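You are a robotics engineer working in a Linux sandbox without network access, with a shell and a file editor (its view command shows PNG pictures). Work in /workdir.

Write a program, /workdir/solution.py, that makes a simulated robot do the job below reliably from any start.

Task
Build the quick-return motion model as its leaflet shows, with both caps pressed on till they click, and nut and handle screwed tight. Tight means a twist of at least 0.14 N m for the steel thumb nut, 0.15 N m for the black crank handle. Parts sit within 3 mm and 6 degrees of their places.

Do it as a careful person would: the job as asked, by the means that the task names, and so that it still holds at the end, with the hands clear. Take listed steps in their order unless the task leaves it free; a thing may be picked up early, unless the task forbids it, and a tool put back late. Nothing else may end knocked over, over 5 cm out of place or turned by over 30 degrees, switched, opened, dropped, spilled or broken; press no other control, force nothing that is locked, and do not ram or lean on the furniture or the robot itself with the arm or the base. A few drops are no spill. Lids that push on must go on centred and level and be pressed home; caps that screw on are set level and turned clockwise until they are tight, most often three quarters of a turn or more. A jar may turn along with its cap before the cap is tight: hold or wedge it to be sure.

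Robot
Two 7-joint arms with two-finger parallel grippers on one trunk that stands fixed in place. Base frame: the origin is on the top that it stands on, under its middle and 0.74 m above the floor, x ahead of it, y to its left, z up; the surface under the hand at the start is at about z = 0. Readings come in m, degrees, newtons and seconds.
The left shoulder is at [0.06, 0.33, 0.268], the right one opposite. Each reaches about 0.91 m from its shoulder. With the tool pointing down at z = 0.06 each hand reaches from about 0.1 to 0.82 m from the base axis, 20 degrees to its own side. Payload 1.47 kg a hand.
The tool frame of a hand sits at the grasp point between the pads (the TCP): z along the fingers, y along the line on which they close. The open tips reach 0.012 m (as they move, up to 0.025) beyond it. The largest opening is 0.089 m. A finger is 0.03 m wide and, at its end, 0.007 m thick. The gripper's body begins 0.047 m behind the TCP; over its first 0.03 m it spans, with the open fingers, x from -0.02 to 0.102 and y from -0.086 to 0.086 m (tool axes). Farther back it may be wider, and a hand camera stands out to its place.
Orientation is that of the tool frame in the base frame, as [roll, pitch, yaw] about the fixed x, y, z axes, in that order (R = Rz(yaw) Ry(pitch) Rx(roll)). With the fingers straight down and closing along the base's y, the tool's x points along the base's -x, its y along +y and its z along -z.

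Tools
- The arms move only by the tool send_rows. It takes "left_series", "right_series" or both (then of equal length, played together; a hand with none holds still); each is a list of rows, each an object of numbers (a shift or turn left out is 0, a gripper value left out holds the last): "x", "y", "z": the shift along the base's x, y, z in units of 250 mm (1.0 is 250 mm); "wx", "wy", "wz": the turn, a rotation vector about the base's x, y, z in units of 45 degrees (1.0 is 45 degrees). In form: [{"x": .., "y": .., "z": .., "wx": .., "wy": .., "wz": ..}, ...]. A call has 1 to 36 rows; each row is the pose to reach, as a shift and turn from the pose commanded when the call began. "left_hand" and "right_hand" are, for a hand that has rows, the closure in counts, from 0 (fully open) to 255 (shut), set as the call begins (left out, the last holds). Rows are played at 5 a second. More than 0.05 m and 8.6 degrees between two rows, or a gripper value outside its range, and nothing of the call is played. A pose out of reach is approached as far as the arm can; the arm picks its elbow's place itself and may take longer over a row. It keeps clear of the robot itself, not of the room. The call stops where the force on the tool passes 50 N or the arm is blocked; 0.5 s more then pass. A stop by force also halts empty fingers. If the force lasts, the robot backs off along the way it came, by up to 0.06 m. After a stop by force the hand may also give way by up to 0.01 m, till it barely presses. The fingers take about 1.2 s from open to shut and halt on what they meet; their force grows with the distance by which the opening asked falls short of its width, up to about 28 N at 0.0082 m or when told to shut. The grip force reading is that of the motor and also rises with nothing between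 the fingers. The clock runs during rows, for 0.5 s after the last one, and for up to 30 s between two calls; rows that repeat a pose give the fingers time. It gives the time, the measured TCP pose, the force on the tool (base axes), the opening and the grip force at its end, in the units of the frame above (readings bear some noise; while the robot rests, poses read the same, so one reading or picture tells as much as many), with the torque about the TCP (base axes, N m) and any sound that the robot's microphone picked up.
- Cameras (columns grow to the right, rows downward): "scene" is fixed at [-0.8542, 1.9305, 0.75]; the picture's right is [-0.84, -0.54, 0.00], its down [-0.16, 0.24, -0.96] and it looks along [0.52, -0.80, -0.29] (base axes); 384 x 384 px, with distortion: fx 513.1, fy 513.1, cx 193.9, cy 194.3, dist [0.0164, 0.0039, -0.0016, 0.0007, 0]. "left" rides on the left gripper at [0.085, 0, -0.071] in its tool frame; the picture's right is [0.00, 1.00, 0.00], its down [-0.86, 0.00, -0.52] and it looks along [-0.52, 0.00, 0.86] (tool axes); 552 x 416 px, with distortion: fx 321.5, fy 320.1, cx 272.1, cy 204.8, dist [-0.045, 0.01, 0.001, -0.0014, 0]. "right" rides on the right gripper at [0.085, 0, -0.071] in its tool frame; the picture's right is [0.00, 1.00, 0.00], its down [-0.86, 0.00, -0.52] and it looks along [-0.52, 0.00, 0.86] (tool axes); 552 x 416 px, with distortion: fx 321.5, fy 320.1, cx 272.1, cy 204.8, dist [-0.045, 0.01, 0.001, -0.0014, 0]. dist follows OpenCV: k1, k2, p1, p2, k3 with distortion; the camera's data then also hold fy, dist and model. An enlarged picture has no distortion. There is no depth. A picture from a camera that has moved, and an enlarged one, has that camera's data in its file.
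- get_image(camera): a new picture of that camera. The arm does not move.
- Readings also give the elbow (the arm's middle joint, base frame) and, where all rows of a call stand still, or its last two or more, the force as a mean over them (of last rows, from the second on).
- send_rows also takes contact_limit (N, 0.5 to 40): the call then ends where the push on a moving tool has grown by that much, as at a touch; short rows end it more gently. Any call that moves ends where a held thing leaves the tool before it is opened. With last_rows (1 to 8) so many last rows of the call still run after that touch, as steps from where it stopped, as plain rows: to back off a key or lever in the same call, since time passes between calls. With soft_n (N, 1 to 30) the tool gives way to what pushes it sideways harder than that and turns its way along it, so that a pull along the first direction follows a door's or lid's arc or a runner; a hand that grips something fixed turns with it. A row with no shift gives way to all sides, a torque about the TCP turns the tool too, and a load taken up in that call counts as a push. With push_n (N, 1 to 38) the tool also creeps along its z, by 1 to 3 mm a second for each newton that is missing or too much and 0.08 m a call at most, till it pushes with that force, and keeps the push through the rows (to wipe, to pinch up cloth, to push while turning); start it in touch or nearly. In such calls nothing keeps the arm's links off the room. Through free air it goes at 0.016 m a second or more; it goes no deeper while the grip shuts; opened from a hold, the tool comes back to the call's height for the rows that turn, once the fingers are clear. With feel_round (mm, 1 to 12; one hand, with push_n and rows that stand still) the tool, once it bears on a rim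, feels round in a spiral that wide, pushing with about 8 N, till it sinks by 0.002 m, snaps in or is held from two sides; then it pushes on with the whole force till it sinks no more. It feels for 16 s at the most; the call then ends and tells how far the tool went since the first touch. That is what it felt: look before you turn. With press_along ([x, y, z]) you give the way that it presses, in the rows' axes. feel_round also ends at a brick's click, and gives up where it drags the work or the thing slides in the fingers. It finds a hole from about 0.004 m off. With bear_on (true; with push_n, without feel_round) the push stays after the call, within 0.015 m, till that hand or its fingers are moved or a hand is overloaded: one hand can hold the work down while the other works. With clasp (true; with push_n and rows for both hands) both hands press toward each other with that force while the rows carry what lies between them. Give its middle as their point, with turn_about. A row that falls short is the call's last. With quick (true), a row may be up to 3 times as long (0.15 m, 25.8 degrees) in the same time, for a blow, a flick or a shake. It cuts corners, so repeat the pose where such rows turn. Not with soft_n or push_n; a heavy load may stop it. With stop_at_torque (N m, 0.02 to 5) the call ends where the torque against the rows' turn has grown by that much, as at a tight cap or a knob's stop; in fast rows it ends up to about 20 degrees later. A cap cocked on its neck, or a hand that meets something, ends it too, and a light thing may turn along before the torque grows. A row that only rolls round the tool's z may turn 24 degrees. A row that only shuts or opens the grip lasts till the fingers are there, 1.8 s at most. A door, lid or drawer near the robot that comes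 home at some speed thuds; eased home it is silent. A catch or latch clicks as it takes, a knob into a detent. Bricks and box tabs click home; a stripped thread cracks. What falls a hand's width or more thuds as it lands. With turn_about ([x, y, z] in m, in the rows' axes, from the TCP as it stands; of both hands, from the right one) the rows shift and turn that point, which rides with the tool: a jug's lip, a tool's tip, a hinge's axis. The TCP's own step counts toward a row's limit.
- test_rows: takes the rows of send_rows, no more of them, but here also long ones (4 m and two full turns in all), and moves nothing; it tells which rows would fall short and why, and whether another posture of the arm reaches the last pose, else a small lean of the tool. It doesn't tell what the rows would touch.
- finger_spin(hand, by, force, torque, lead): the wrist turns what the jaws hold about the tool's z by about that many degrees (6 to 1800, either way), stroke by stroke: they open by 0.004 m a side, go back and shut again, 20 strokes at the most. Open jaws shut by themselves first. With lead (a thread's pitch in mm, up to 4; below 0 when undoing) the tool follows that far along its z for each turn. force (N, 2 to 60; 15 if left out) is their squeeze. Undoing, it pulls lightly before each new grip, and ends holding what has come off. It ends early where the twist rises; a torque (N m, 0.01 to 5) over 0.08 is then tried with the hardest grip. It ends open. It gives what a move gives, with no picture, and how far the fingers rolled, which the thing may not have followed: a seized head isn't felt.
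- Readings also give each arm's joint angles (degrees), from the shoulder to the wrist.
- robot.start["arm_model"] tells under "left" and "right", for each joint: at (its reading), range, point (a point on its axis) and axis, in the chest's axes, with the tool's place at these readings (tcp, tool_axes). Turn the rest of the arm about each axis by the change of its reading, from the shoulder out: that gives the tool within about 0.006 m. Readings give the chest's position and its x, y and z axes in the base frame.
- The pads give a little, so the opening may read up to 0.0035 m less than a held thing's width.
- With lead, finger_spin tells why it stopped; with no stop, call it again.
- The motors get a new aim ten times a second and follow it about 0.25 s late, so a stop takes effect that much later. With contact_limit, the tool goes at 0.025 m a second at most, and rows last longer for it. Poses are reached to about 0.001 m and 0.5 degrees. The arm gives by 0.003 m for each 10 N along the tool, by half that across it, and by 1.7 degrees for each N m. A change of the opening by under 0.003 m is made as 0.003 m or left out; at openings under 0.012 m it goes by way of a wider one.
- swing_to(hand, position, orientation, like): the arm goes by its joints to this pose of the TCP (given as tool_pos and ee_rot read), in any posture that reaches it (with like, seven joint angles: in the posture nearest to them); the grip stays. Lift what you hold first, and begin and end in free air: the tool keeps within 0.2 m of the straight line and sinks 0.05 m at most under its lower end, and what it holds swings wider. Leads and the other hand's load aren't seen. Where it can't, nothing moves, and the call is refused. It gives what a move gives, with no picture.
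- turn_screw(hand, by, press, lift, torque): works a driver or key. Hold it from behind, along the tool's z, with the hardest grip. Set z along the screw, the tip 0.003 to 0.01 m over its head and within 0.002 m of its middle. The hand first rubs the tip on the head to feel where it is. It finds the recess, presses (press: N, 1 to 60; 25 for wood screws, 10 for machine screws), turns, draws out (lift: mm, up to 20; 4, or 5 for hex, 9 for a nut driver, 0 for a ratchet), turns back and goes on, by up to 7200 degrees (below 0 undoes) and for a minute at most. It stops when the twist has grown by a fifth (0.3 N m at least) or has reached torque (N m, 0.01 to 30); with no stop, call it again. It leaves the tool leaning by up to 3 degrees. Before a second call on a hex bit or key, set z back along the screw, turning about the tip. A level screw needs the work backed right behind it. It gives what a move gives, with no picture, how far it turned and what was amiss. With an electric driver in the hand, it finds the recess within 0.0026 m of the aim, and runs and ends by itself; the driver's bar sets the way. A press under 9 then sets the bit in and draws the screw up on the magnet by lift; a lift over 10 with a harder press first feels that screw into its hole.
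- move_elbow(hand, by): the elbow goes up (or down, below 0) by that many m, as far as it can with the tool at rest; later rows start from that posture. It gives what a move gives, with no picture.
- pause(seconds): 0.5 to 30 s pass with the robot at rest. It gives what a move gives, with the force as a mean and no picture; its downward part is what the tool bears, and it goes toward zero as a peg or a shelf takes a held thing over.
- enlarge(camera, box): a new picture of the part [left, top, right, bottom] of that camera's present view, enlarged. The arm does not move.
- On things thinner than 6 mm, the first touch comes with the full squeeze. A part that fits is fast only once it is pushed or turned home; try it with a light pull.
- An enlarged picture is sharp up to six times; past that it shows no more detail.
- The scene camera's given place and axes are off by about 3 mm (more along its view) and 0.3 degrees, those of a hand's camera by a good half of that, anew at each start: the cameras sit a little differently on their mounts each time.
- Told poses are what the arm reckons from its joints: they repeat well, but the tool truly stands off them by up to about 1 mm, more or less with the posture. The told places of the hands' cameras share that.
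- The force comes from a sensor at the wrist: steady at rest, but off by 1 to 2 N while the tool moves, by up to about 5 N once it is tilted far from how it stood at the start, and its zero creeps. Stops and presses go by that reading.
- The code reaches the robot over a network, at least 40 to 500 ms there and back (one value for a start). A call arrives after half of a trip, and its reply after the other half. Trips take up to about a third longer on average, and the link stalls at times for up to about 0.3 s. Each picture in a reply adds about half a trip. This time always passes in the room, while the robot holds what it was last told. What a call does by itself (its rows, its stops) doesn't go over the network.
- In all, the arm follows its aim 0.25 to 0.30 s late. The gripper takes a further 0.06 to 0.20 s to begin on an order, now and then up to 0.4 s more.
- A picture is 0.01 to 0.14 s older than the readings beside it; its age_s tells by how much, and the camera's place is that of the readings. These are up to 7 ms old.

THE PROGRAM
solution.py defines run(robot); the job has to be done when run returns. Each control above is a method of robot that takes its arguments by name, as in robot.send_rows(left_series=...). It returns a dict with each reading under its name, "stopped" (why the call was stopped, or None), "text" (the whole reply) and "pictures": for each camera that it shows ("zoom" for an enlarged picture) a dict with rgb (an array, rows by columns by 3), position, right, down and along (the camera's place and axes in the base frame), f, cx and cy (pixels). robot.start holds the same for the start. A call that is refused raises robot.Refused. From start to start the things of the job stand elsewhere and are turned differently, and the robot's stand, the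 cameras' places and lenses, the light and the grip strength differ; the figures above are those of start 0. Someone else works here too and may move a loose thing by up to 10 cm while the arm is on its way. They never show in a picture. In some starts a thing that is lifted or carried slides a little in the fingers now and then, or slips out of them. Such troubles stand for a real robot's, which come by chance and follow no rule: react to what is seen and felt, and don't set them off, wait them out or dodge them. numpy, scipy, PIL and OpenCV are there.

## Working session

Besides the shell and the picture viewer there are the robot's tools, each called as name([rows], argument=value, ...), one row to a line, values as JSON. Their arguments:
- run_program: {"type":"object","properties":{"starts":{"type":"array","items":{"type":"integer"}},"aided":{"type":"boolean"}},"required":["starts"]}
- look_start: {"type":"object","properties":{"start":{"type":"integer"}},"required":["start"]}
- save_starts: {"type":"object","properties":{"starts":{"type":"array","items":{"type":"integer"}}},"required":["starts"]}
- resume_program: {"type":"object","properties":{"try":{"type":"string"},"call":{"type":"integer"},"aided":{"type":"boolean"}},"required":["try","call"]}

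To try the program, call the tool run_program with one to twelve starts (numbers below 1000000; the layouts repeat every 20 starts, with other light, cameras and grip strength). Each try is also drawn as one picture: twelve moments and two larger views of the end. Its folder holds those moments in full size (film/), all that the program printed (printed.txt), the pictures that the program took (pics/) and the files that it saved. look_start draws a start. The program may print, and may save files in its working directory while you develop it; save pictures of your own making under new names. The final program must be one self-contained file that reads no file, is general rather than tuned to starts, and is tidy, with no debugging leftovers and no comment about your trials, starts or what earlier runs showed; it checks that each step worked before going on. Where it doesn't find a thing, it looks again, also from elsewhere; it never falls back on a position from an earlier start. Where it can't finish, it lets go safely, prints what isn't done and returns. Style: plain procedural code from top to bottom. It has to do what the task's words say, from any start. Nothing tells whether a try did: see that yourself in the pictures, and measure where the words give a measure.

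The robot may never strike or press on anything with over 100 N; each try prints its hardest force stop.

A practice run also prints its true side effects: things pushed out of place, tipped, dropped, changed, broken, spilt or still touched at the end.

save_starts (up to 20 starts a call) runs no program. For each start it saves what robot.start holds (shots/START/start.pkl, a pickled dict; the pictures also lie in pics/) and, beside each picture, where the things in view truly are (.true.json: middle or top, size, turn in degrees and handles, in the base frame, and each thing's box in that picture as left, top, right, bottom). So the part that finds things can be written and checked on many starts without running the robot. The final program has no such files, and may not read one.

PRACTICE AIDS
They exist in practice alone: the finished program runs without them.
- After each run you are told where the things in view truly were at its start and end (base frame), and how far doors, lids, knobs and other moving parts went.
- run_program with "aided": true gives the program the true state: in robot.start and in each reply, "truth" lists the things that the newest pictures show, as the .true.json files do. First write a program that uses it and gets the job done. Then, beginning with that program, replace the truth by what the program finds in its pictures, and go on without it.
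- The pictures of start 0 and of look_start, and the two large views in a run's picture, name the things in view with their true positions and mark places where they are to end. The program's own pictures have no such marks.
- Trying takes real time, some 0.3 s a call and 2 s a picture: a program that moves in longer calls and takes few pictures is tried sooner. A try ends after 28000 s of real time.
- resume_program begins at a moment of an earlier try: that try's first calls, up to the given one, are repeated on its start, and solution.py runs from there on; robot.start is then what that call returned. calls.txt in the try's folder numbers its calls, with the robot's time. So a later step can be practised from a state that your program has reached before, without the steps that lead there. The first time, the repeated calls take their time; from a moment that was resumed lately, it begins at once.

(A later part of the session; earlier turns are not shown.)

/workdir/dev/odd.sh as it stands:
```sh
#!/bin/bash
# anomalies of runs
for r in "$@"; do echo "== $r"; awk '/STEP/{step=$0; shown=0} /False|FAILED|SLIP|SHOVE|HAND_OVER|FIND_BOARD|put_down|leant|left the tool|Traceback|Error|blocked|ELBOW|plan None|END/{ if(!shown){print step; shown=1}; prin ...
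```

```bash
cd /workdir && cat src/65_handle.py
```

```text
# ---------------------------------------------------------------- picking up and putting down

def adjust(cell, hand, goal):
    """A small, exact move by the joints."""
    joints = posture(hand, goal, hand.joints, slack=1)
    return joints is not None and follow(cell, hand, [(goal, joints)])


def advance(cell, hand, goal, way, slow, force):
    """Goes along the way till level with the goal, the last slow mm gently, or till the force is met.

    It tells how much is left.
    """
    def left():
        return (goal[:3, 3] - hand.tool[:3, 3]) @ way

    if left() < slow + 3 or not move(cell, hand, shifted(hand.tool, (left() - slow) * way), 4, contact_limit=force)["stopped"]:
        move(cell, hand, shifted(hand.tool, left() * way), 1, contact_limit=force)
    return left()


def press(cell, hand, force, rows, **options):
    """Pushes straight down with the force for so many rows."""
    return move(cell, hand, hand.tool, rest=rows - 1, push_n=force, press_along=[0, 0, -1], **options)


def bear_down(cell, hand, force):
    """Pushes down with the finger tips and keeps the push, giving way sideways so as to drag nothing along."""
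    press(cell, hand, force, 7, soft_n=1.5, bear_on=True)


def let_go(cell, hand, width):
    release(hand)
    set_fingers(cell, hand, width)


def withdraw(cell, hand, distance=HOVER):
    move(cell, hand, hand.tool @ pose((0, 0, -distance)), 12)


def lift_off(cell, hand):
    """Raises the empty hand clear of what it has touched, and opens it."""
    if hand.bearing:
        adjust(cell, hand, shifted(hand.tool, 1.5 * Z))  # a move by the joints takes the push off without dragging
    hand.bearing = False
    move(cell, hand, shifted(hand.tool, 25 * Z), 5)
    move(cell, hand, hand.tool @ BACK, 15, width=OPEN, rest=2)


def clear_after_slip(cell, thing):
    """Frees the hands after the part has slipped out; it counts as lying where it was last held."""
    if not over_model(standing(cell), middle_of(thing)[None])[0] or middle_of(thing)[2] > 80:
        thing.pose = shifted(thing.pose, -Z * height_over_floor(standing(cell), thing.kind, thing.pose))
    for hand in cell.hands:
        if hand.tool[2, 3] < 110:
            lift_off(cell, hand)
        elif hand.width < OPEN - 5:
            set_fingers(cell, hand, OPEN)


def measure_load(cell, hand):
    """Measures from a picture how the part sits between the fingers.

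    One picture tells little about distance, so a part that isn't where it was gripped is taken to have slid down.
    """
    model, width = hand.load.kind.model, round(hand.width)
    points = place(hand.in_hand, hand.load.kind.cloud[::10])
    view = photograph(cell, hand, place(hand.tool, points[np.abs(points[:, 0]) < 80]), 8, 4.5)
    view.camera, view.covers = hand.mount, [(finger_model(width), FINGER_FRAME)]
    for box in hand_boxes(width)[2:8]:
        blank_out(view, box_corners(box), 1)
    down = unit(-hand.tool[2, :3] * (1, 0, 1))

    def fit_from(guess, reaches, shifts, turns):
        prior = belief(hand.gripped, shifts, turns, np.c_[np.cross(Y, down), Y, down])
        frame = refine(model, guess, [view], reaches, prior=prior)
        return support(model, frame, [view]).edges, frame

    merit, best = fit_from(hand.in_hand, (1.2, 0.6, 0.35, 0.25), (0.6, 0.2, 1.2), (0.7, 1.5, 0.7))
    pads = Z * (finger_tip(width) - 5)
    for drop, pitch in itertools.product((0, 2.5, 5, 9), (-12, 0, 12) if merit < 0.45 else (0,)):
        guess = shifted(turned_about(hand.gripped, pads, turn(Y, pitch)), drop * down)
        other, frame = fit_from(guess, (2.5, 1.2, 0.6, 0.35, 0.25), (0.5 + model.radius / 30, 0.3, 5), (1.5, 8, 1.5))
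        if other > merit + 0.05:
            merit, best = other - 0.04, frame
    hand.in_hand = best


def grip(cell, thing, plan):
    """Closes the fingers on the part as planned; tells whether they hold it."""
    hand, model, others = plan.hand, thing.kind.model, screens(cell, thing)
    if not travel(cell, hand, thing.pose @ plan.frame @ BACK, thing.pose @ plan.frame, plan.opening):
        return False
    points = place(thing.pose, thing.kind.cloud[::10])
    view = look(cell, hand, points[np.linalg.norm(points - hand.tool[:3, 3], axis=1) < 110], 10, 4)
    frame = refine(model, thing.pose, [view], (2.5, 1.2, 0.6, 0.3), others, belief(thing.pose, (2, 2, 0.4), (1, 1, 2)))
    if support(model, frame, [view], others).edges < 0.25:
        return False
    thing.pose, goal = frame, frame @ plan.frame
    set_fingers(cell, hand, plan.opening)
    left = advance(cell, hand, goal, goal[:3, 2], 6, 5) if adjust(cell, hand, goal @ BACK) else HOVER
    if left < 3:
        if abs(hand.force[2]) > 2.5:
            withdraw(cell, hand, 1)
        missed = place(inverse(hand.tool), goal[:3, 3]) * (1, 0, 1)
        set_fingers(cell, hand, 0)
        if -5 < hand.width - plan.width < 2:
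            hand.load, hand.grip_width, hand.squeezed = thing, plan.width, hand.width
            hand.in_hand = hand.gripped = pose(missed) @ inverse(plan.frame)
            return True
        set_fingers(cell, hand, plan.opening)
    withdraw(cell, hand)
    set_fingers(cell, hand, OPEN)
    return False


def lift(cell, hand):
    move(cell, hand, shifted(hand.tool, 25 * Z), 3)
    move(cell, hand, shifted(hand.tool, 55 * Z), 12)
    measure_load(cell, hand)


def hand_over(cell, giver, seat):
    """Passes a part that is held by its top and bottom faces to the other hand; tells whether that hand got it."""
    thing = giver.load
    way = offering(giver, thing.kind, giver.in_hand, giver.grip_width, reach_checker(cell))
    if way is None or not travel(cell, giver, way.tool):
        return False
    release(giver)
    giver.bearing = True
    plan = plan_pick(cell, thing, seat)
    taken = plan is not None and grip(cell, thing, plan)
    giver.bearing = False
    if not taken:
        giver.load = thing
        return False
    set_fingers(cell, giver, giver.grip_width + 30)
    withdraw(cell, giver, 70)
    set_fingers(cell, giver, OPEN)
    lift(cell, plan.hand)
    return True


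def contacts_for(points, on_edge):
    """Where the shut finger tips can start to move these points along x: rows of (cost, place, run-up).

    They push at the side after a run-up, or, with none, drag at the top.
    """
    top, rows = points[points[:, 2] > points[:, 2].max() - 1].mean(0), []
    for aside in (0, -9, 9):
        met = points[np.abs(points[:, 1] - aside) < 17]
        levels = np.linspace(met[:, 2].min() + 2.5, met[:, 2].max() - 3.5, 3)[2 * on_edge:]
        rows += [(abs(aside) / 3 + 2 * rise, (met[:, 0].min() - 16, aside, level), 9) for rise, level in enumerate(levels)]
        rows += [] if on_edge else [(abs(aside) / 3 + 14, top + (ahead, aside, 0.5), 0) for ahead in (0, 7)]
    return rows


def tips_at(point, axes):
    """The pose of the tool with these axes that puts the lowest edge or face of its shut finger tips at the point."""
    return pose(point - axes @ (finger_tip(0) * Z - (15.5, 7, 0) * np.sign(axes[2].round(3))), axes)


def strokes_for(cell, thing, others):
    """Strokes that take a part to where it has more room, or topple one on edge; the most promising first.

    Close to one of the robot's feet the tool may lean away from it.
    """
    centre, points = middle_of(thing) * (1, 1, 0), place(thing.pose, thing.kind.cloud[::3])
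    clutter, floor, out, strokes = clutter_map(cell, others), floor_under(others, points).min(), from_feet(cell, centre), []
    on_edge = bool(abs(thing.pose[2, 2]) < 0.5 and np.ptp(points[:, 2]) > 1.4 * np.ptp(thing.kind.cloud[:, 2]))
    leaning = [turn(np.cross(Z, out), lean) @ pointing_down(heading(out) + yaw)
               for lean in (30, 45) for yaw in (0, 90, -90) if np.linalg.norm(out) < 170]
    for angle, length in itertools.product(range(0, 360, 15), (26, 48)):
        way, upright = turn(Z, angle) @ X, [pointing_down(angle + 90), pointing_down(angle - 90)]
        now, *rooms = [clutter.query((points + run * way)[:, :2])[0].min() for run in np.linspace(0, length, 5)]
        if floor_under(others, points + length * way).max() > floor or \
                not (on_edge or (rooms[-1] > 4 and min(rooms) > min(now, 3) - 1)):
            continue
        merit = (min(rooms[-1], 25) - 10 * (min(rooms) < now - 1) + min(np.linalg.norm(out + length * way), 170)
                 + 90 * on_edge * abs(way @ thing.pose[:3, 2]) - length / 5
                 - sum(20 for spot in cell.shoved if np.linalg.norm(centre + length * way - spot) < 15))
        for cost, at, run_up in contacts_for((points - centre) @ turn(Z, angle), on_edge):
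            for hand, axes in itertools.product(cell.hands, upright + leaning * (run_up == 0)):
                first = tips_at(centre + turn(Z, angle) @ at, axes)
                awkward = 5 * wrist_cost(hand, first) + 8 * (np.linalg.norm((centre - hand.points[0])[:2]) < 170)
                strokes.append(Record(cost=cost + awkward - merit, hand=hand, first=first, way=way, run_up=run_up,
                                      last=shifted(first, (length + run_up) * way)))
    return sorted(strokes, key=lambda stroke: stroke.cost)


def shove(cell, thing):
    """Shifts a part that no grasp suits with the shut fingers; tells whether there was a way to."""
    others, can_reach = [other for other in standing(cell) if other is not thing], reach_checker(cell)
    around = surroundings(others, middle_of(thing))
    for stroke in strokes_for(cell, thing, others):
        hand, first, last = stroke.hand, stroke.first, stroke.last
        if all(hand_gap(around, between(first, last, share), 0, 1) > 1.5 for share in (0, 0.33, 0.67, 1)) \
                and can_reach(hand, first, 0) and can_reach(hand, last, 0) and travel(cell, hand, first @ BACK, first, 1):
            cell.shoved.append(middle_of(thing) * (1, 1, 0))
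            set_fingers(cell, hand, 0)
            if advance(cell, hand, first, first[:3, 2], 6, 5) < 2:
                if stroke.run_up:
                    move(cell, hand, last, 1, contact_limit=6)
                else:
                    press(cell, hand, 4, 8)
                    move(cell, hand, shifted(hand.tool, (last - first)[:3, 3]), 1, push_n=4, press_along=[0, 0, -1])
                gone = (hand.tool - first)[:3, 3] @ stroke.way - stroke.run_up
                thing.pose = shifted(thing.pose, max(gone, 0) * stroke.way)
                move(cell, hand, shifted(hand.tool, -stroke.run_up / 3 * stroke.way + Z), 3)
            lift_off(cell, hand)
            return True
    return False


def put_down(cell, hand):
    """Puts the held part down on a free spot, turned toward upright as far as the hand can; tells whether it could."""
    thing, width, can_reach = hand.load, hand.grip_width, reach_checker(cell)
    spot = free_spot(cell, thing)
    around = surroundings(standing(cell), spot)
    cell.spots.append(spot)
    for tilt in (90, 90, 180) if thing.kind is PIN else (0, 0, 0, 90, 180):
        for alike in thing.kind.alike[::len(thing.kind.alike) // 2] if thing.kind.flips else [np.eye(4)]:
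            way = laying(hand, thing.kind, hand.in_hand @ alike, width, tilt, spot, around, can_reach)
            if way is not None and travel(cell, hand, shifted(way.tool, HOVER * Z), way.tool):
                advance(cell, hand, way.tool, -Z, 8, 4)
                let_go(cell, hand, width + 12)
                move(cell, hand, shifted(hand.tool, 8 * Z), 3)
                withdraw(cell, hand)
                set_fingers(cell, hand, OPEN)
                return True
    return False
```

run_program(starts=[141,134,143,144,145,148], aided=true)

```text
start 141: the program ran to its end; ended at 1846 s after 787 calls; force stops 0; side effects: none; picture: runs/056_start141/film.png
truly, at the start (base frame, m): motion board middle [0.281, 0.054, 0.028], turned -87.0 degrees; blue crank wheel middle [0.206, 0.369, 0.027], turned -8.0 degrees; orange timing pin middle [0.359, 0.287, 0.026], turned -138.0 degrees; yellow slotted arm middle [0.457, 0.438, 0.02], turned -28.0 degrees; brass slide block middle [0.29, 0.29, 0.013], turned -7.0 degrees; guide rail middle [0.343, -0.209, 0.015], turned 11.0 degrees; guide rail middle [0.487, -0.374, 0.006], turned -93.0 degrees; green ram middle [0.474, -0.254, 0.03], turned -89.0 degrees; black link middle [0.225, -0.346, 0.021], turned -4.0 degrees; curved red arrow middle [0.257, -0.189, 0.014], turned -135.0 degrees; double red arrow middle [0.345, -0.362, 0.014], turned -173.0 degrees; white push cap middle [0.226, 0.234, 0.007], turned -50.0 degrees; white push cap middle [0.478, 0.394, 0.015], turned 178.0 degrees; steel thumb nut middle [0.428, 0.36, 0.015], turned 112.0 degrees; black crank handle middle [0.333, 0.384, 0.019], turned 106.0 degrees; parts board middle [0.323, 0.41, 0.014], turned -81.0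 degrees
truly, at the end (base frame, m): motion board middle [0.281, 0.054, 0.028], turned -87.0 degrees; blue crank wheel middle [0.312, 0.085, 0.038], turned -88.0 degrees; orange timing pin middle [0.279, 0.084, 0.026], turned -143.0 degrees; yellow slotted arm middle [0.334, 0.087, 0.048], turned -74.0 degrees; brass slide block middle [0.334, 0.086, 0.042], turned -73.0 degrees; guide rail middle [0.249, -0.012, 0.023], turned -87.0 degrees; guide rail middle [0.251, -0.052, 0.023], turned -87.0 degrees; green ram middle [0.29, -0.031, 0.038], turned -87.0 degrees; black link middle [0.326, -0.021, 0.048], turned 15.0 degrees; curved red arrow middle [0.255, 0.085, 0.022], turned -87.0 degrees; double red arrow middle [0.252, -0.084, 0.022], turned -87.0 degrees; white push cap middle [0.362, -0.012, 0.058], turned 126.0 degrees; white push cap middle [0.29, -0.031, 0.058], turned 105.0 degrees; steel thumb nut middle [0.306, 0.185, 0.051], turned 71.0 degrees; black crank handle middle [0.334, 0.086, 0.058], turned 38.0 degrees; parts board middle [0.323, 0.41, 0.014], turned -81.0 degrees
The model is built: both caps clicked, and the nut and the handle are tight.

start 134: the program ran to its end; ended at 1333 s after 685 calls; force stops 0; side effects: none; picture: runs/056_start134/film.png
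truly, at the start (base frame, m): motion board middle [0.311, -0.04, 0.028], turned -90.0 degrees; blue crank wheel middle [0.188, 0.192, 0.026], turned 39.0 degrees; orange timing pin middle [0.386, 0.227, 0.026], turned 20.0 degrees; yellow slotted arm middle [0.315, 0.365, 0.027], turned 22.0 degrees; brass slide block middle [0.305, 0.187, 0.013], turned -130.0 degrees; guide rail middle [0.174, -0.296, 0.006], turned -138.0 degrees; guide rail middle [0.318, -0.23, 0.015], turned 92.0 degrees; green ram middle [0.405, -0.306, 0.03], turned 179.0 degrees; black link middle [0.271, -0.433, 0.021], turned 0.0 degrees; curved red arrow middle [0.512, -0.357, 0.014], turned -71.0 degrees; double red arrow middle [0.392, -0.422, 0.014], turned 140.0 degrees; white push cap middle [0.322, 0.288, 0.015], turned 93.0 degrees; white push cap middle [0.339, 0.248, 0.015], turned 111.0 degrees; steel thumb nut middle [0.523, 0.341, 0.01], turned -103.0 degrees; black crank handle middle [0.46, 0.135, 0.015], turned 71.0 degrees; parts board middle [0.356, -0.355, 0.009], turned -90.0 degrees
truly, at the end (base frame, m): motion board middle [0.311, -0.04, 0.028], turned -90.0 degrees; blue crank wheel middle [0.343, -0.01, 0.038], turned -90.0 degrees; orange timing pin middle [0.31, -0.01, 0.026], turned -12.0 degrees; yellow slotted arm middle [0.365, -0.01, 0.048], turned -77.0 degrees; brass slide block middle [0.365, -0.01, 0.042], turned -165.0 degrees; guide rail middle [0.275, -0.144, 0.023], turned -90.0 degrees; guide rail middle [0.275, -0.105, 0.023], turned 90.0 degrees; green ram middle [0.314, -0.125, 0.038], turned -90.0 degrees; black link middle [0.351, -0.117, 0.048], turned 11.0 degrees; curved red arrow middle [0.286, -0.008, 0.022], turned -90.0 degrees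; double red arrow middle [0.275, -0.176, 0.022], turned 90.0 degrees; white push cap middle [0.314, -0.125, 0.058], turned 48.0 degrees; white push cap middle [0.388, -0.11, 0.058], turned 82.0 degrees; steel thumb nut middle [0.343, 0.09, 0.051], turned 54.0 degrees; black crank handle middle [0.365, -0.01, 0.058], turned 111.0 degrees; parts board middle [0.356, -0.355, 0.009], turned -90.0 degrees
The model is built: both caps clicked, and the nut and the handle are tight.

start 143: the program ran to its end; ended at 1195 s after 642 calls; force stops 0; side effects: none; picture: runs/056_start143/film.png
truly, at the start (base frame, m): motion board middle [0.292, 0.062, 0.028], turned 171.0 degrees; blue crank wheel middle [0.247, 0.284, 0.027], turned -176.0 degrees; orange timing pin middle [0.324, 0.248, 0.026], turned 38.0 degrees; yellow slotted arm middle [0.278, 0.448, 0.025], turned -146.0 degrees; brass slide block middle [0.343, 0.401, 0.013], turned 75.0 degrees; guide rail middle [0.282, -0.153, 0.015], turned -102.0 degrees; guide rail middle [0.424, -0.373, 0.015], turned -65.0 degrees; green ram middle [0.263, -0.273, 0.03], turned 166.0 degrees; black link middle [0.23, -0.324, 0.021], turned -12.0 degrees; curved red arrow middle [0.443, -0.238, 0.014], turned -176.0 degrees; double red arrow middle [0.26, -0.392, 0.012], turned -106.0 degrees; white push cap middle [0.438, 0.514, 0.01], turned -150.0 degrees; white push cap middle [0.409, 0.343, 0.015], turned -107.0 degrees; steel thumb nut middle [0.524, 0.307, 0.01], turned 76.0 degrees; black crank handle middle [0.528, 0.459, 0.015], turned 109.0 degrees; parts board middle [0.356, 0.375, 0.014], turned -90.0 degrees
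truly, at the end (base frame, m): motion board middle [0.291, 0.062, 0.028], turned 170.0 degrees; blue crank wheel middle [0.315, 0.025, 0.038], turned 169.0 degrees; orange timing pin middle [0.321, 0.057, 0.026], turned 54.0 degrees; yellow slotted arm middle [0.312, 0.003, 0.049], turned -177.0 degrees; brass slide block middle [0.311, 0.003, 0.042], turned 94.0 degrees; guide rail middle [0.234, 0.108, 0.023], turned -9.0 degrees; guide rail middle [0.195, 0.114, 0.023], turned -10.0 degrees; green ram middle [0.208, 0.072, 0.038], turned 171.0 degrees; black link middle [0.209, 0.035, 0.048], turned -88.0 degrees; curved red arrow middle [0.327, 0.08, 0.022], turned 170.0 degrees; double red arrow middle [0.163, 0.12, 0.022], turned -9.0 degrees; white push cap middle [0.208, 0.072, 0.058], turned 56.0 degrees; white push cap middle [0.21, -0.002, 0.058], turned -177.0 degrees; steel thumb nut middle [0.414, 0.008, 0.051], turned 71.0 degrees; black crank handle middle [0.311, 0.003, 0.058], turned 43.0 degrees; parts board middle [0.356, 0.375, 0.014], turned -90.0 degrees
The model is built: both caps clicked, and the nut and the handle are tight.

start 144: the program ran to its end; ended at 1350 s after 622 calls; force stops 0; side effects: none; picture: runs/056_start144/film.png
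truly, at the start (base frame, m): motion board middle [0.323, -0.036, 0.028], turned -88.0 degrees; blue crank wheel middle [0.19, 0.212, 0.026], turned -122.0 degrees; orange timing pin middle [0.414, 0.269, 0.026], turned -156.0 degrees; yellow slotted arm middle [0.317, 0.374, 0.026], turned 36.0 degrees; brass slide block middle [0.458, 0.178, 0.013], turned -11.0 degrees; guide rail middle [0.488, -0.456, 0.015], turned -6.0 degrees; guide rail middle [0.266, -0.401, 0.015], turned -91.0 degrees; green ram middle [0.297, -0.238, 0.03], turned -21.0 degrees; black link middle [0.253, -0.434, 0.021], turned -2.0 degrees; curved red arrow middle [0.379, -0.351, 0.014], turned 100.0 degrees; double red arrow middle [0.305, -0.496, 0.012], turned -108.0 degrees; white push cap middle [0.495, 0.168, 0.015], turned -124.0 degrees; white push cap middle [0.286, 0.167, 0.015], turned 116.0 degrees; steel thumb nut middle [0.347, 0.228, 0.015], turned 163.0 degrees; black crank handle middle [0.467, 0.352, 0.019], turned -49.0 degrees; motion model leaflet middle [0.63, -0.038, 0.133], turned -90.0 degrees
truly, at the end (base frame, m): motion board middle [0.323, -0.036, 0.028], turned -88.0 degrees; blue crank wheel middle [0.354, -0.005, 0.038], turned -89.0 degrees; orange timing pin middle [0.321, -0.006, 0.026], turned -164.0 degrees; yellow slotted arm middle [0.376, -0.004, 0.049], turned -76.0 degrees; brass slide block middle [0.376, -0.005, 0.042], turned -76.0 degrees; guide rail middle [0.291, -0.141, 0.023], turned 92.0 degrees; guide rail middle [0.29, -0.102, 0.023], turned -88.0 degrees; green ram middle [0.329, -0.12, 0.038], turned -88.0 degrees; black link middle [0.365, -0.112, 0.048], turned 13.0 degrees; curved red arrow middle [0.297, -0.004, 0.022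], turned -88.0 degrees; double red arrow middle [0.292, -0.174, 0.022], turned -88.0 degrees; white push cap middle [0.402, -0.103, 0.058], turned -137.0 degrees; white push cap middle [0.329, -0.12, 0.058], turned 88.0 degrees; steel thumb nut middle [0.35, 0.095, 0.051], turned 122.0 degrees; black crank handle middle [0.376, -0.005, 0.058], turned -105.0 degrees; parts board middle [0.341, -0.36, 0.009], turned -92.0 degrees
The model is built: both caps clicked, and the nut and the handle are tight.

start 145: the program ran to its end; ended at 1622 s after 5549 calls; force stops 0; side effects: motion die is still touched; picture: runs/056_start145/film.png
truly, at the start (base frame, m): motion board middle [0.271, -0.044, 0.028], turned -89.0 degrees; blue crank wheel middle [0.282, 0.282, 0.027], turned -91.0 degrees; orange timing pin middle [0.513, 0.258, 0.026], turned -29.0 degrees; yellow slotted arm middle [0.269, 0.392, 0.025], turned 13.0 degrees; brass slide block middle [0.194, 0.253, 0.011], turned -42.0 degrees; guide rail middle [0.33, -0.29, 0.015], turned 157.0 degrees; guide rail middle [0.318, -0.395, 0.015], turned -94.0 degrees; green ram middle [0.437, -0.481, 0.03], turned -71.0 degrees; black link middle [0.235, -0.437, 0.021], turned -1.0 degrees; curved red arrow middle [0.208, -0.269, 0.014], turned -153.0 degrees; double red arrow middle [0.491, -0.351, 0.012], turned -148.0 degrees; white push cap middle [0.541, 0.316, 0.007], turned -179.0 degrees; white push cap middle [0.287, 0.152, 0.007], turned 6.0 degrees; steel thumb nut middle [0.375, 0.277, 0.015], turned 91.0 degrees; black crank handle middle [0.467, 0.359, 0.019], turned -98.0 degrees; motion model leaflet middle [0.619, -0.073, 0.133], turned -90.0 degrees
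truly, at the end (base frame, m): motion board middle [0.271, -0.044, 0.028], turned -89.0 degrees; blue crank wheel middle [0.303, -0.013, 0.038], turned -90.0 degrees; orange timing pin middle [0.27, -0.013, 0.026], turned -30.0 degrees; yellow slotted arm middle [0.318, -0.014, 0.048], turned -81.0 degrees; brass slide block middle [0.379, 0.15, 0.237], turned -1.0 degrees; guide rail middle [0.33, -0.29, 0.015], turned 157.0 degrees; guide rail middle [0.318, -0.395, 0.015], turned -94.0 degrees; green ram middle [0.437, -0.481, 0.03], turned -71.0 degrees; black link middle [0.235, -0.437, 0.021], turned -1.0 degrees; curved red arrow middle [0.208, -0.269, 0.014], turned -153.0 degrees; double red arrow middle [0.491, -0.351, 0.012], turned -148.0 degrees; white push cap middle [0.541, 0.316, 0.007], turned -179.0 degrees; white push cap middle [0.287, 0.152, 0.007], turned 6.0 degrees; steel thumb nut middle [0.375, 0.277, 0.015], turned 91.0 degrees; black crank handle middle [0.467, 0.359, 0.019], turned -98.0 degrees; parts board middle [0.356, 0.319, 0.014], turned -88.0 degrees
Not fitted: slide block, guide rail, guide rail, ram, link, push cap, push cap, crank handle, thumb nut, double arrow, curved arrow

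start 148: the program ran to its end; ended at 1562 s after 773 calls; force stops 0; side effects: none; picture: runs/056_start148/film.png
truly, at the start (base frame, m): motion board middle [0.254, -0.035, 0.028], turned -178.0 degrees; blue crank wheel middle [0.291, 0.273, 0.027], turned 97.0 degrees; orange timing pin middle [0.278, 0.196, 0.026], turned 25.0 degrees; yellow slotted arm middle [0.356, 0.363, 0.03], turned 0.0 degrees; brass slide block middle [0.459, 0.415, 0.009], turned -155.0 degrees; guide rail middle [0.268, -0.254, 0.015], turned -91.0 degrees; guide rail middle [0.187, -0.341, 0.015], turned -33.0 degrees; green ram middle [0.472, -0.475, 0.03], turned 32.0 degrees; black link middle [0.251, -0.432, 0.021], turned -1.0 degrees; curved red arrow middle [0.438, -0.272, 0.014], turned -133.0 degrees; double red arrow middle [0.362, -0.399, 0.014], turned -91.0 degrees; white push cap middle [0.505, 0.334, 0.015], turned -172.0 degrees; white push cap middle [0.167, 0.206, 0.007], turned -71.0 degrees; steel thumb nut middle [0.236, 0.162, 0.015], turned -43.0 degrees; black crank handle middle [0.453, 0.278, 0.019], turned -33.0 degrees; parts board middle [0.356, 0.275, 0.014], turned -90.0 degrees
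truly, at the end (base frame, m): motion board middle [0.254, -0.035, 0.028], turned -178.0 degrees; blue crank wheel middle [0.285, -0.066, 0.038], turned -179.0 degrees; orange timing pin middle [0.284, -0.033, 0.026], turned -54.0 degrees; yellow slotted arm middle [0.287, -0.088, 0.049], turned -165.0 degrees; brass slide block middle [0.286, -0.088, 0.042], turned -164.0 degrees; guide rail middle [0.188, -0.002, 0.023], turned -177.0 degrees; guide rail middle [0.149, -0.003, 0.023], turned -177.0 degrees; green ram middle [0.17, -0.041, 0.038], turned -178.0 degrees; black link middle [0.179, -0.078, 0.048], turned -77.0 degrees; curved red arrow middle [0.286, -0.009, 0.022], turned -178.0 degrees; double red arrow middle [0.117, -0.004, 0.022], turned -178.0 degrees; white push cap middle [0.17, -0.041, 0.058], turned 116.0 degrees; white push cap middle [0.187, -0.115, 0.058], turned 45.0 degrees; steel thumb nut middle [0.385, -0.062, 0.052], turned -74.0 degrees; black crank handle middle [0.285, -0.088, 0.058], turned -89.0 degrees; parts board middle [0.338, -0.355, 0.009], turned -91.0 degrees
The model is built: both caps clicked, and the nut and the handle are tight.
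```

```bash
cd /workdir && N=40 dev/odd.sh 056_start145; for r in 141 134 143 144 148; do grep -h -E "ELBOW|leant" runs/056_start$r/log.txt | cut -c1-200; done; wc -l runs/056_start145/log.txt; cat runs/056_start145/printed.txt | tail -5
```

```text
== 056_start145
 182 228 STEP slide block 0
 195 254 . send_rows {} | row 9 (right hand): the held thing left the tool {} at [185. 247.7 61.5] F [-0.1, 0.2, -0.1] M [-0.02, -
 197 258 CLEAR_AFTER_SLIP None
 202 267 plan None
   (x2)
 212 300 SHOVE True
 229 338 . send_rows {} | row 7 (left hand): the held thing left the tool {} at [164.8 235.1 48.9] F [0.2, 0.3, 0.2] M [-0.07, 0.0
 231 341 CLEAR_AFTER_SLIP None
 249 377 TRAVEL FAILED left [260.3 153.7 320.2] -> [326.1 -12.9 107.4] lean 15 yaw -166
 249 377 ELBOW left follow travel [ 19.6 -5. 10.1 110.8 -167.9 -84.2 -133.3] [ 54.3 7.7 -27.1 103.3 -176.1 -69.9 -154. ]
 251 385 TRAVEL FAILED left [370.2 150.3 260.5] -> [350.4 -7. 107.4] lean 15 yaw -166
 256 391 TRAVEL FAILED left [369.3 150.3 259.6] -> [320.2 11.4 107.4] lean 15 yaw -166
 260 397 TRAVEL FAILED left [370.4 150.4 260.6] -> [332. -37.2 107.4] lean 15 yaw -166
   (x3)
 266 409 TRAVEL FAILED left [371. 150.1 260.7] -> [350.4 -7. 132.4] lean 15 yaw -166
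 268 412 TRAVEL FAILED left [370.6 149.8 260. ] -> [320.2 11.4 132.4] lean 15 yaw -166
   (x2)
 269 417 TRAVEL FAILED left [369.8 150.2 259.5] -> [361. -50.7 107.4] lean 15 yaw -166
 271 421 TRAVEL FAILED left [369.9 149.3 260.6] -> [312.4 -62.6 107.4] lean 15 yaw -166
 274 425 TRAVEL FAILED left [370.3 151.1 260.3] -> [307.7 -43.1 132.4] lean 15 yaw -166
   (x2)
 276 428 TRAVEL FAILED left [370.4 149.8 259.2] -> [315.4 30.8 132.4] lean 15 yaw -166
   (x2)
 282 437 TRAVEL FAILED left [369.3 149.4 259.6] -> [364. 42.6 107.4] lean 15 yaw -166
   (x2)
 284 441 TRAVEL FAILED left [370.1 150.9 260.4] -> [266.9 19. 107.4] lean 15 yaw -166
 286 445 TRAVEL FAILED left [369.8 150.7 260.1] -> [380.6 -25.4 132.4] lean 15 yaw -166
 287 447 TRAVEL FAILED left [370. 149.3 260.2] -> [326.1 -12.9 162.4] lean 15 yaw -166
   (x3)
 290 452 TRAVEL FAILED left [369.8 150. 259.4] -> [285.2 49.2 107.4] lean 15 yaw -166
   (x2)
 296 460 TRAVEL FAILED left [370.6 150.4 260.1] -> [350.4 -7. 162.4] lean 15 yaw -166
   (x2)
 298 465 TRAVEL FAILED left [370.3 150.1 259.9] -> [364. 42.6 132.4] lean 15 yaw -166
 300 468 TRAVEL FAILED left [369.4 150.1 258.8] -> [266.9 19. 132.4] lean 15 yaw -166
 305 475 TRAVEL FAILED left [369.7 149.7 260.6] -> [288.2 -68.5 132.4] lean 15 yaw -166
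 306 476 TRAVEL FAILED left [370. 149.5 259.2] -> [295.9 5.5 162.4] lean 15 yaw -166
 309 481 TRAVEL FAILED left [369.9 150.5 260.9] -> [307.7 -43.1 162.4] lean 15 yaw -166
 310 484 TRAVEL FAILED left [370.1 150.4 259.6] -> [309.5 55.1 132.4] lean 15 yaw -166
 312 487 TRAVEL FAILED left [369.9 150.3 258.9] -> [333.8 61. 132.4] lean 15 yaw -166
 187  334    ELBOW left lift fetch [ 66.8 -64.5 -71.7 169.5 -67.4  68.2  49.1] [ 65.7 -70.8 -58.1 166.4 -55.   78.3  46.9]
 702 1566    ELBOW left _ <lambda> [ 29.4 -19.6   1.1 164.6   0.7  35.4   3. ] [  72.2  -25.8  -47.7  163.7  -31.3   38.5 -175.3]
 704 1692    ELBOW left _ <lambda> [  72.4  -25.2  -48.   164.   -31.7   37.6 -175.4] [  54.3  -20.   -27.2  165.   -16.7   33.9 -111.4]
 510  789    ELBOW left _ <lambda> [ 41.    9.8   6.8 133.3  -1.1  34.2   3.5] [  -7.1   15.1   54.7  133.2  -19.7   36.1 -125. ]
 565  950    ELBOW right _ <lambda> [ 56.3  18.8  -0.3 119.3   0.1  41.9  -3.9] [101.2  28.4 -48.4 117.7  30.4  46.8 175.2]
 569 1198    ELBOW right _ <lambda> [ 96.1  26.5 -42.5 118.   26.   45.3 175.1] [ 61.9  20.3  -5.9 118.7   2.4  41.6  16.4]
 486  684    ELBOW left _ <lambda> [ 43.    3.7   9.2 140.4  -1.3  35.7  -1.2] [  22.6    4.5   29.7  139.9   -4.6   36.7 -149.1]
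 487  750    ELBOW left _ <lambda> [  22.6    4.5   29.7  139.9   -4.6   36.7 -149.1] [  5.4   5.5  46.9 139.9  -7.2  37.3  -8.4]
 559 1019    ELBOW right _ <lambda> [ 48.8  17.1  -5.5 123.    3.3  40.2 161.4] [  9.9  21.5  34.8 121.9 -17.9  42.6 -87.2]
 361  627    ELBOW right lift fetch [ 32.5 -93.8 -76.  170.8 -76.9  95.5  25.8] [ 37.3 -93.8 -61.1 166.4 -62.7  99.8  27.5]
 508  901    ELBOW left _ <lambda> [ 36.3  11.8  10.4 130.1  -3.4  38.2   6. ] [   1.4   17.8   45.8  128.8  -19.8   40.7 -122.6]
  84  117    ELBOW left lift fetch [ 76.8 -85.9 -75.5 169.3 -75.4  88.7  73.1] [ 79.6 -87.3 -61.3 165.5 -61.8  94.4  73.3]
 417  692    ELBOW left follow travel [-11.  -37.8  69.2 146.9  27.1  64.2 -55.7] [ 21.8 -46.   51.  171.8  29.9  59.8 -51.2]
 421  702    ELBOW left advance _ [ 21.6 -46.   50.7 171.6  29.6  60.  -51.4] [ 33.5 -29.4  35.8 176.5  14.   43.  -38. ]
 567  974    ELBOW left _ <lambda> [ 53.8  14.4   7.9 126.1  -2.8  39.8   6. ] [  13.9   20.8   48.7  126.   -22.5   42.1 -120.3]
 597 1093    ELBOW left _ <lambda> [ 46.1  19.4   4.3 118.7  -2.   42.1  -5.7] [   0.9   31.9   53.5  116.6  -35.1   49.2 -173.5]
 599 1220    ELBOW left _ <lambda> [  -0.3   33.    54.8  117.1  -37.6   49.  -172.4] [ 14.7  25.4  37.6 117.7 -22.5  44.3 -83.6]
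5075 runs/056_start145/log.txt
Not fitted: slide block, guide rail, guide rail, ram, link, push cap, push cap, crank handle, thumb nut, double arrow, curved arrow
```

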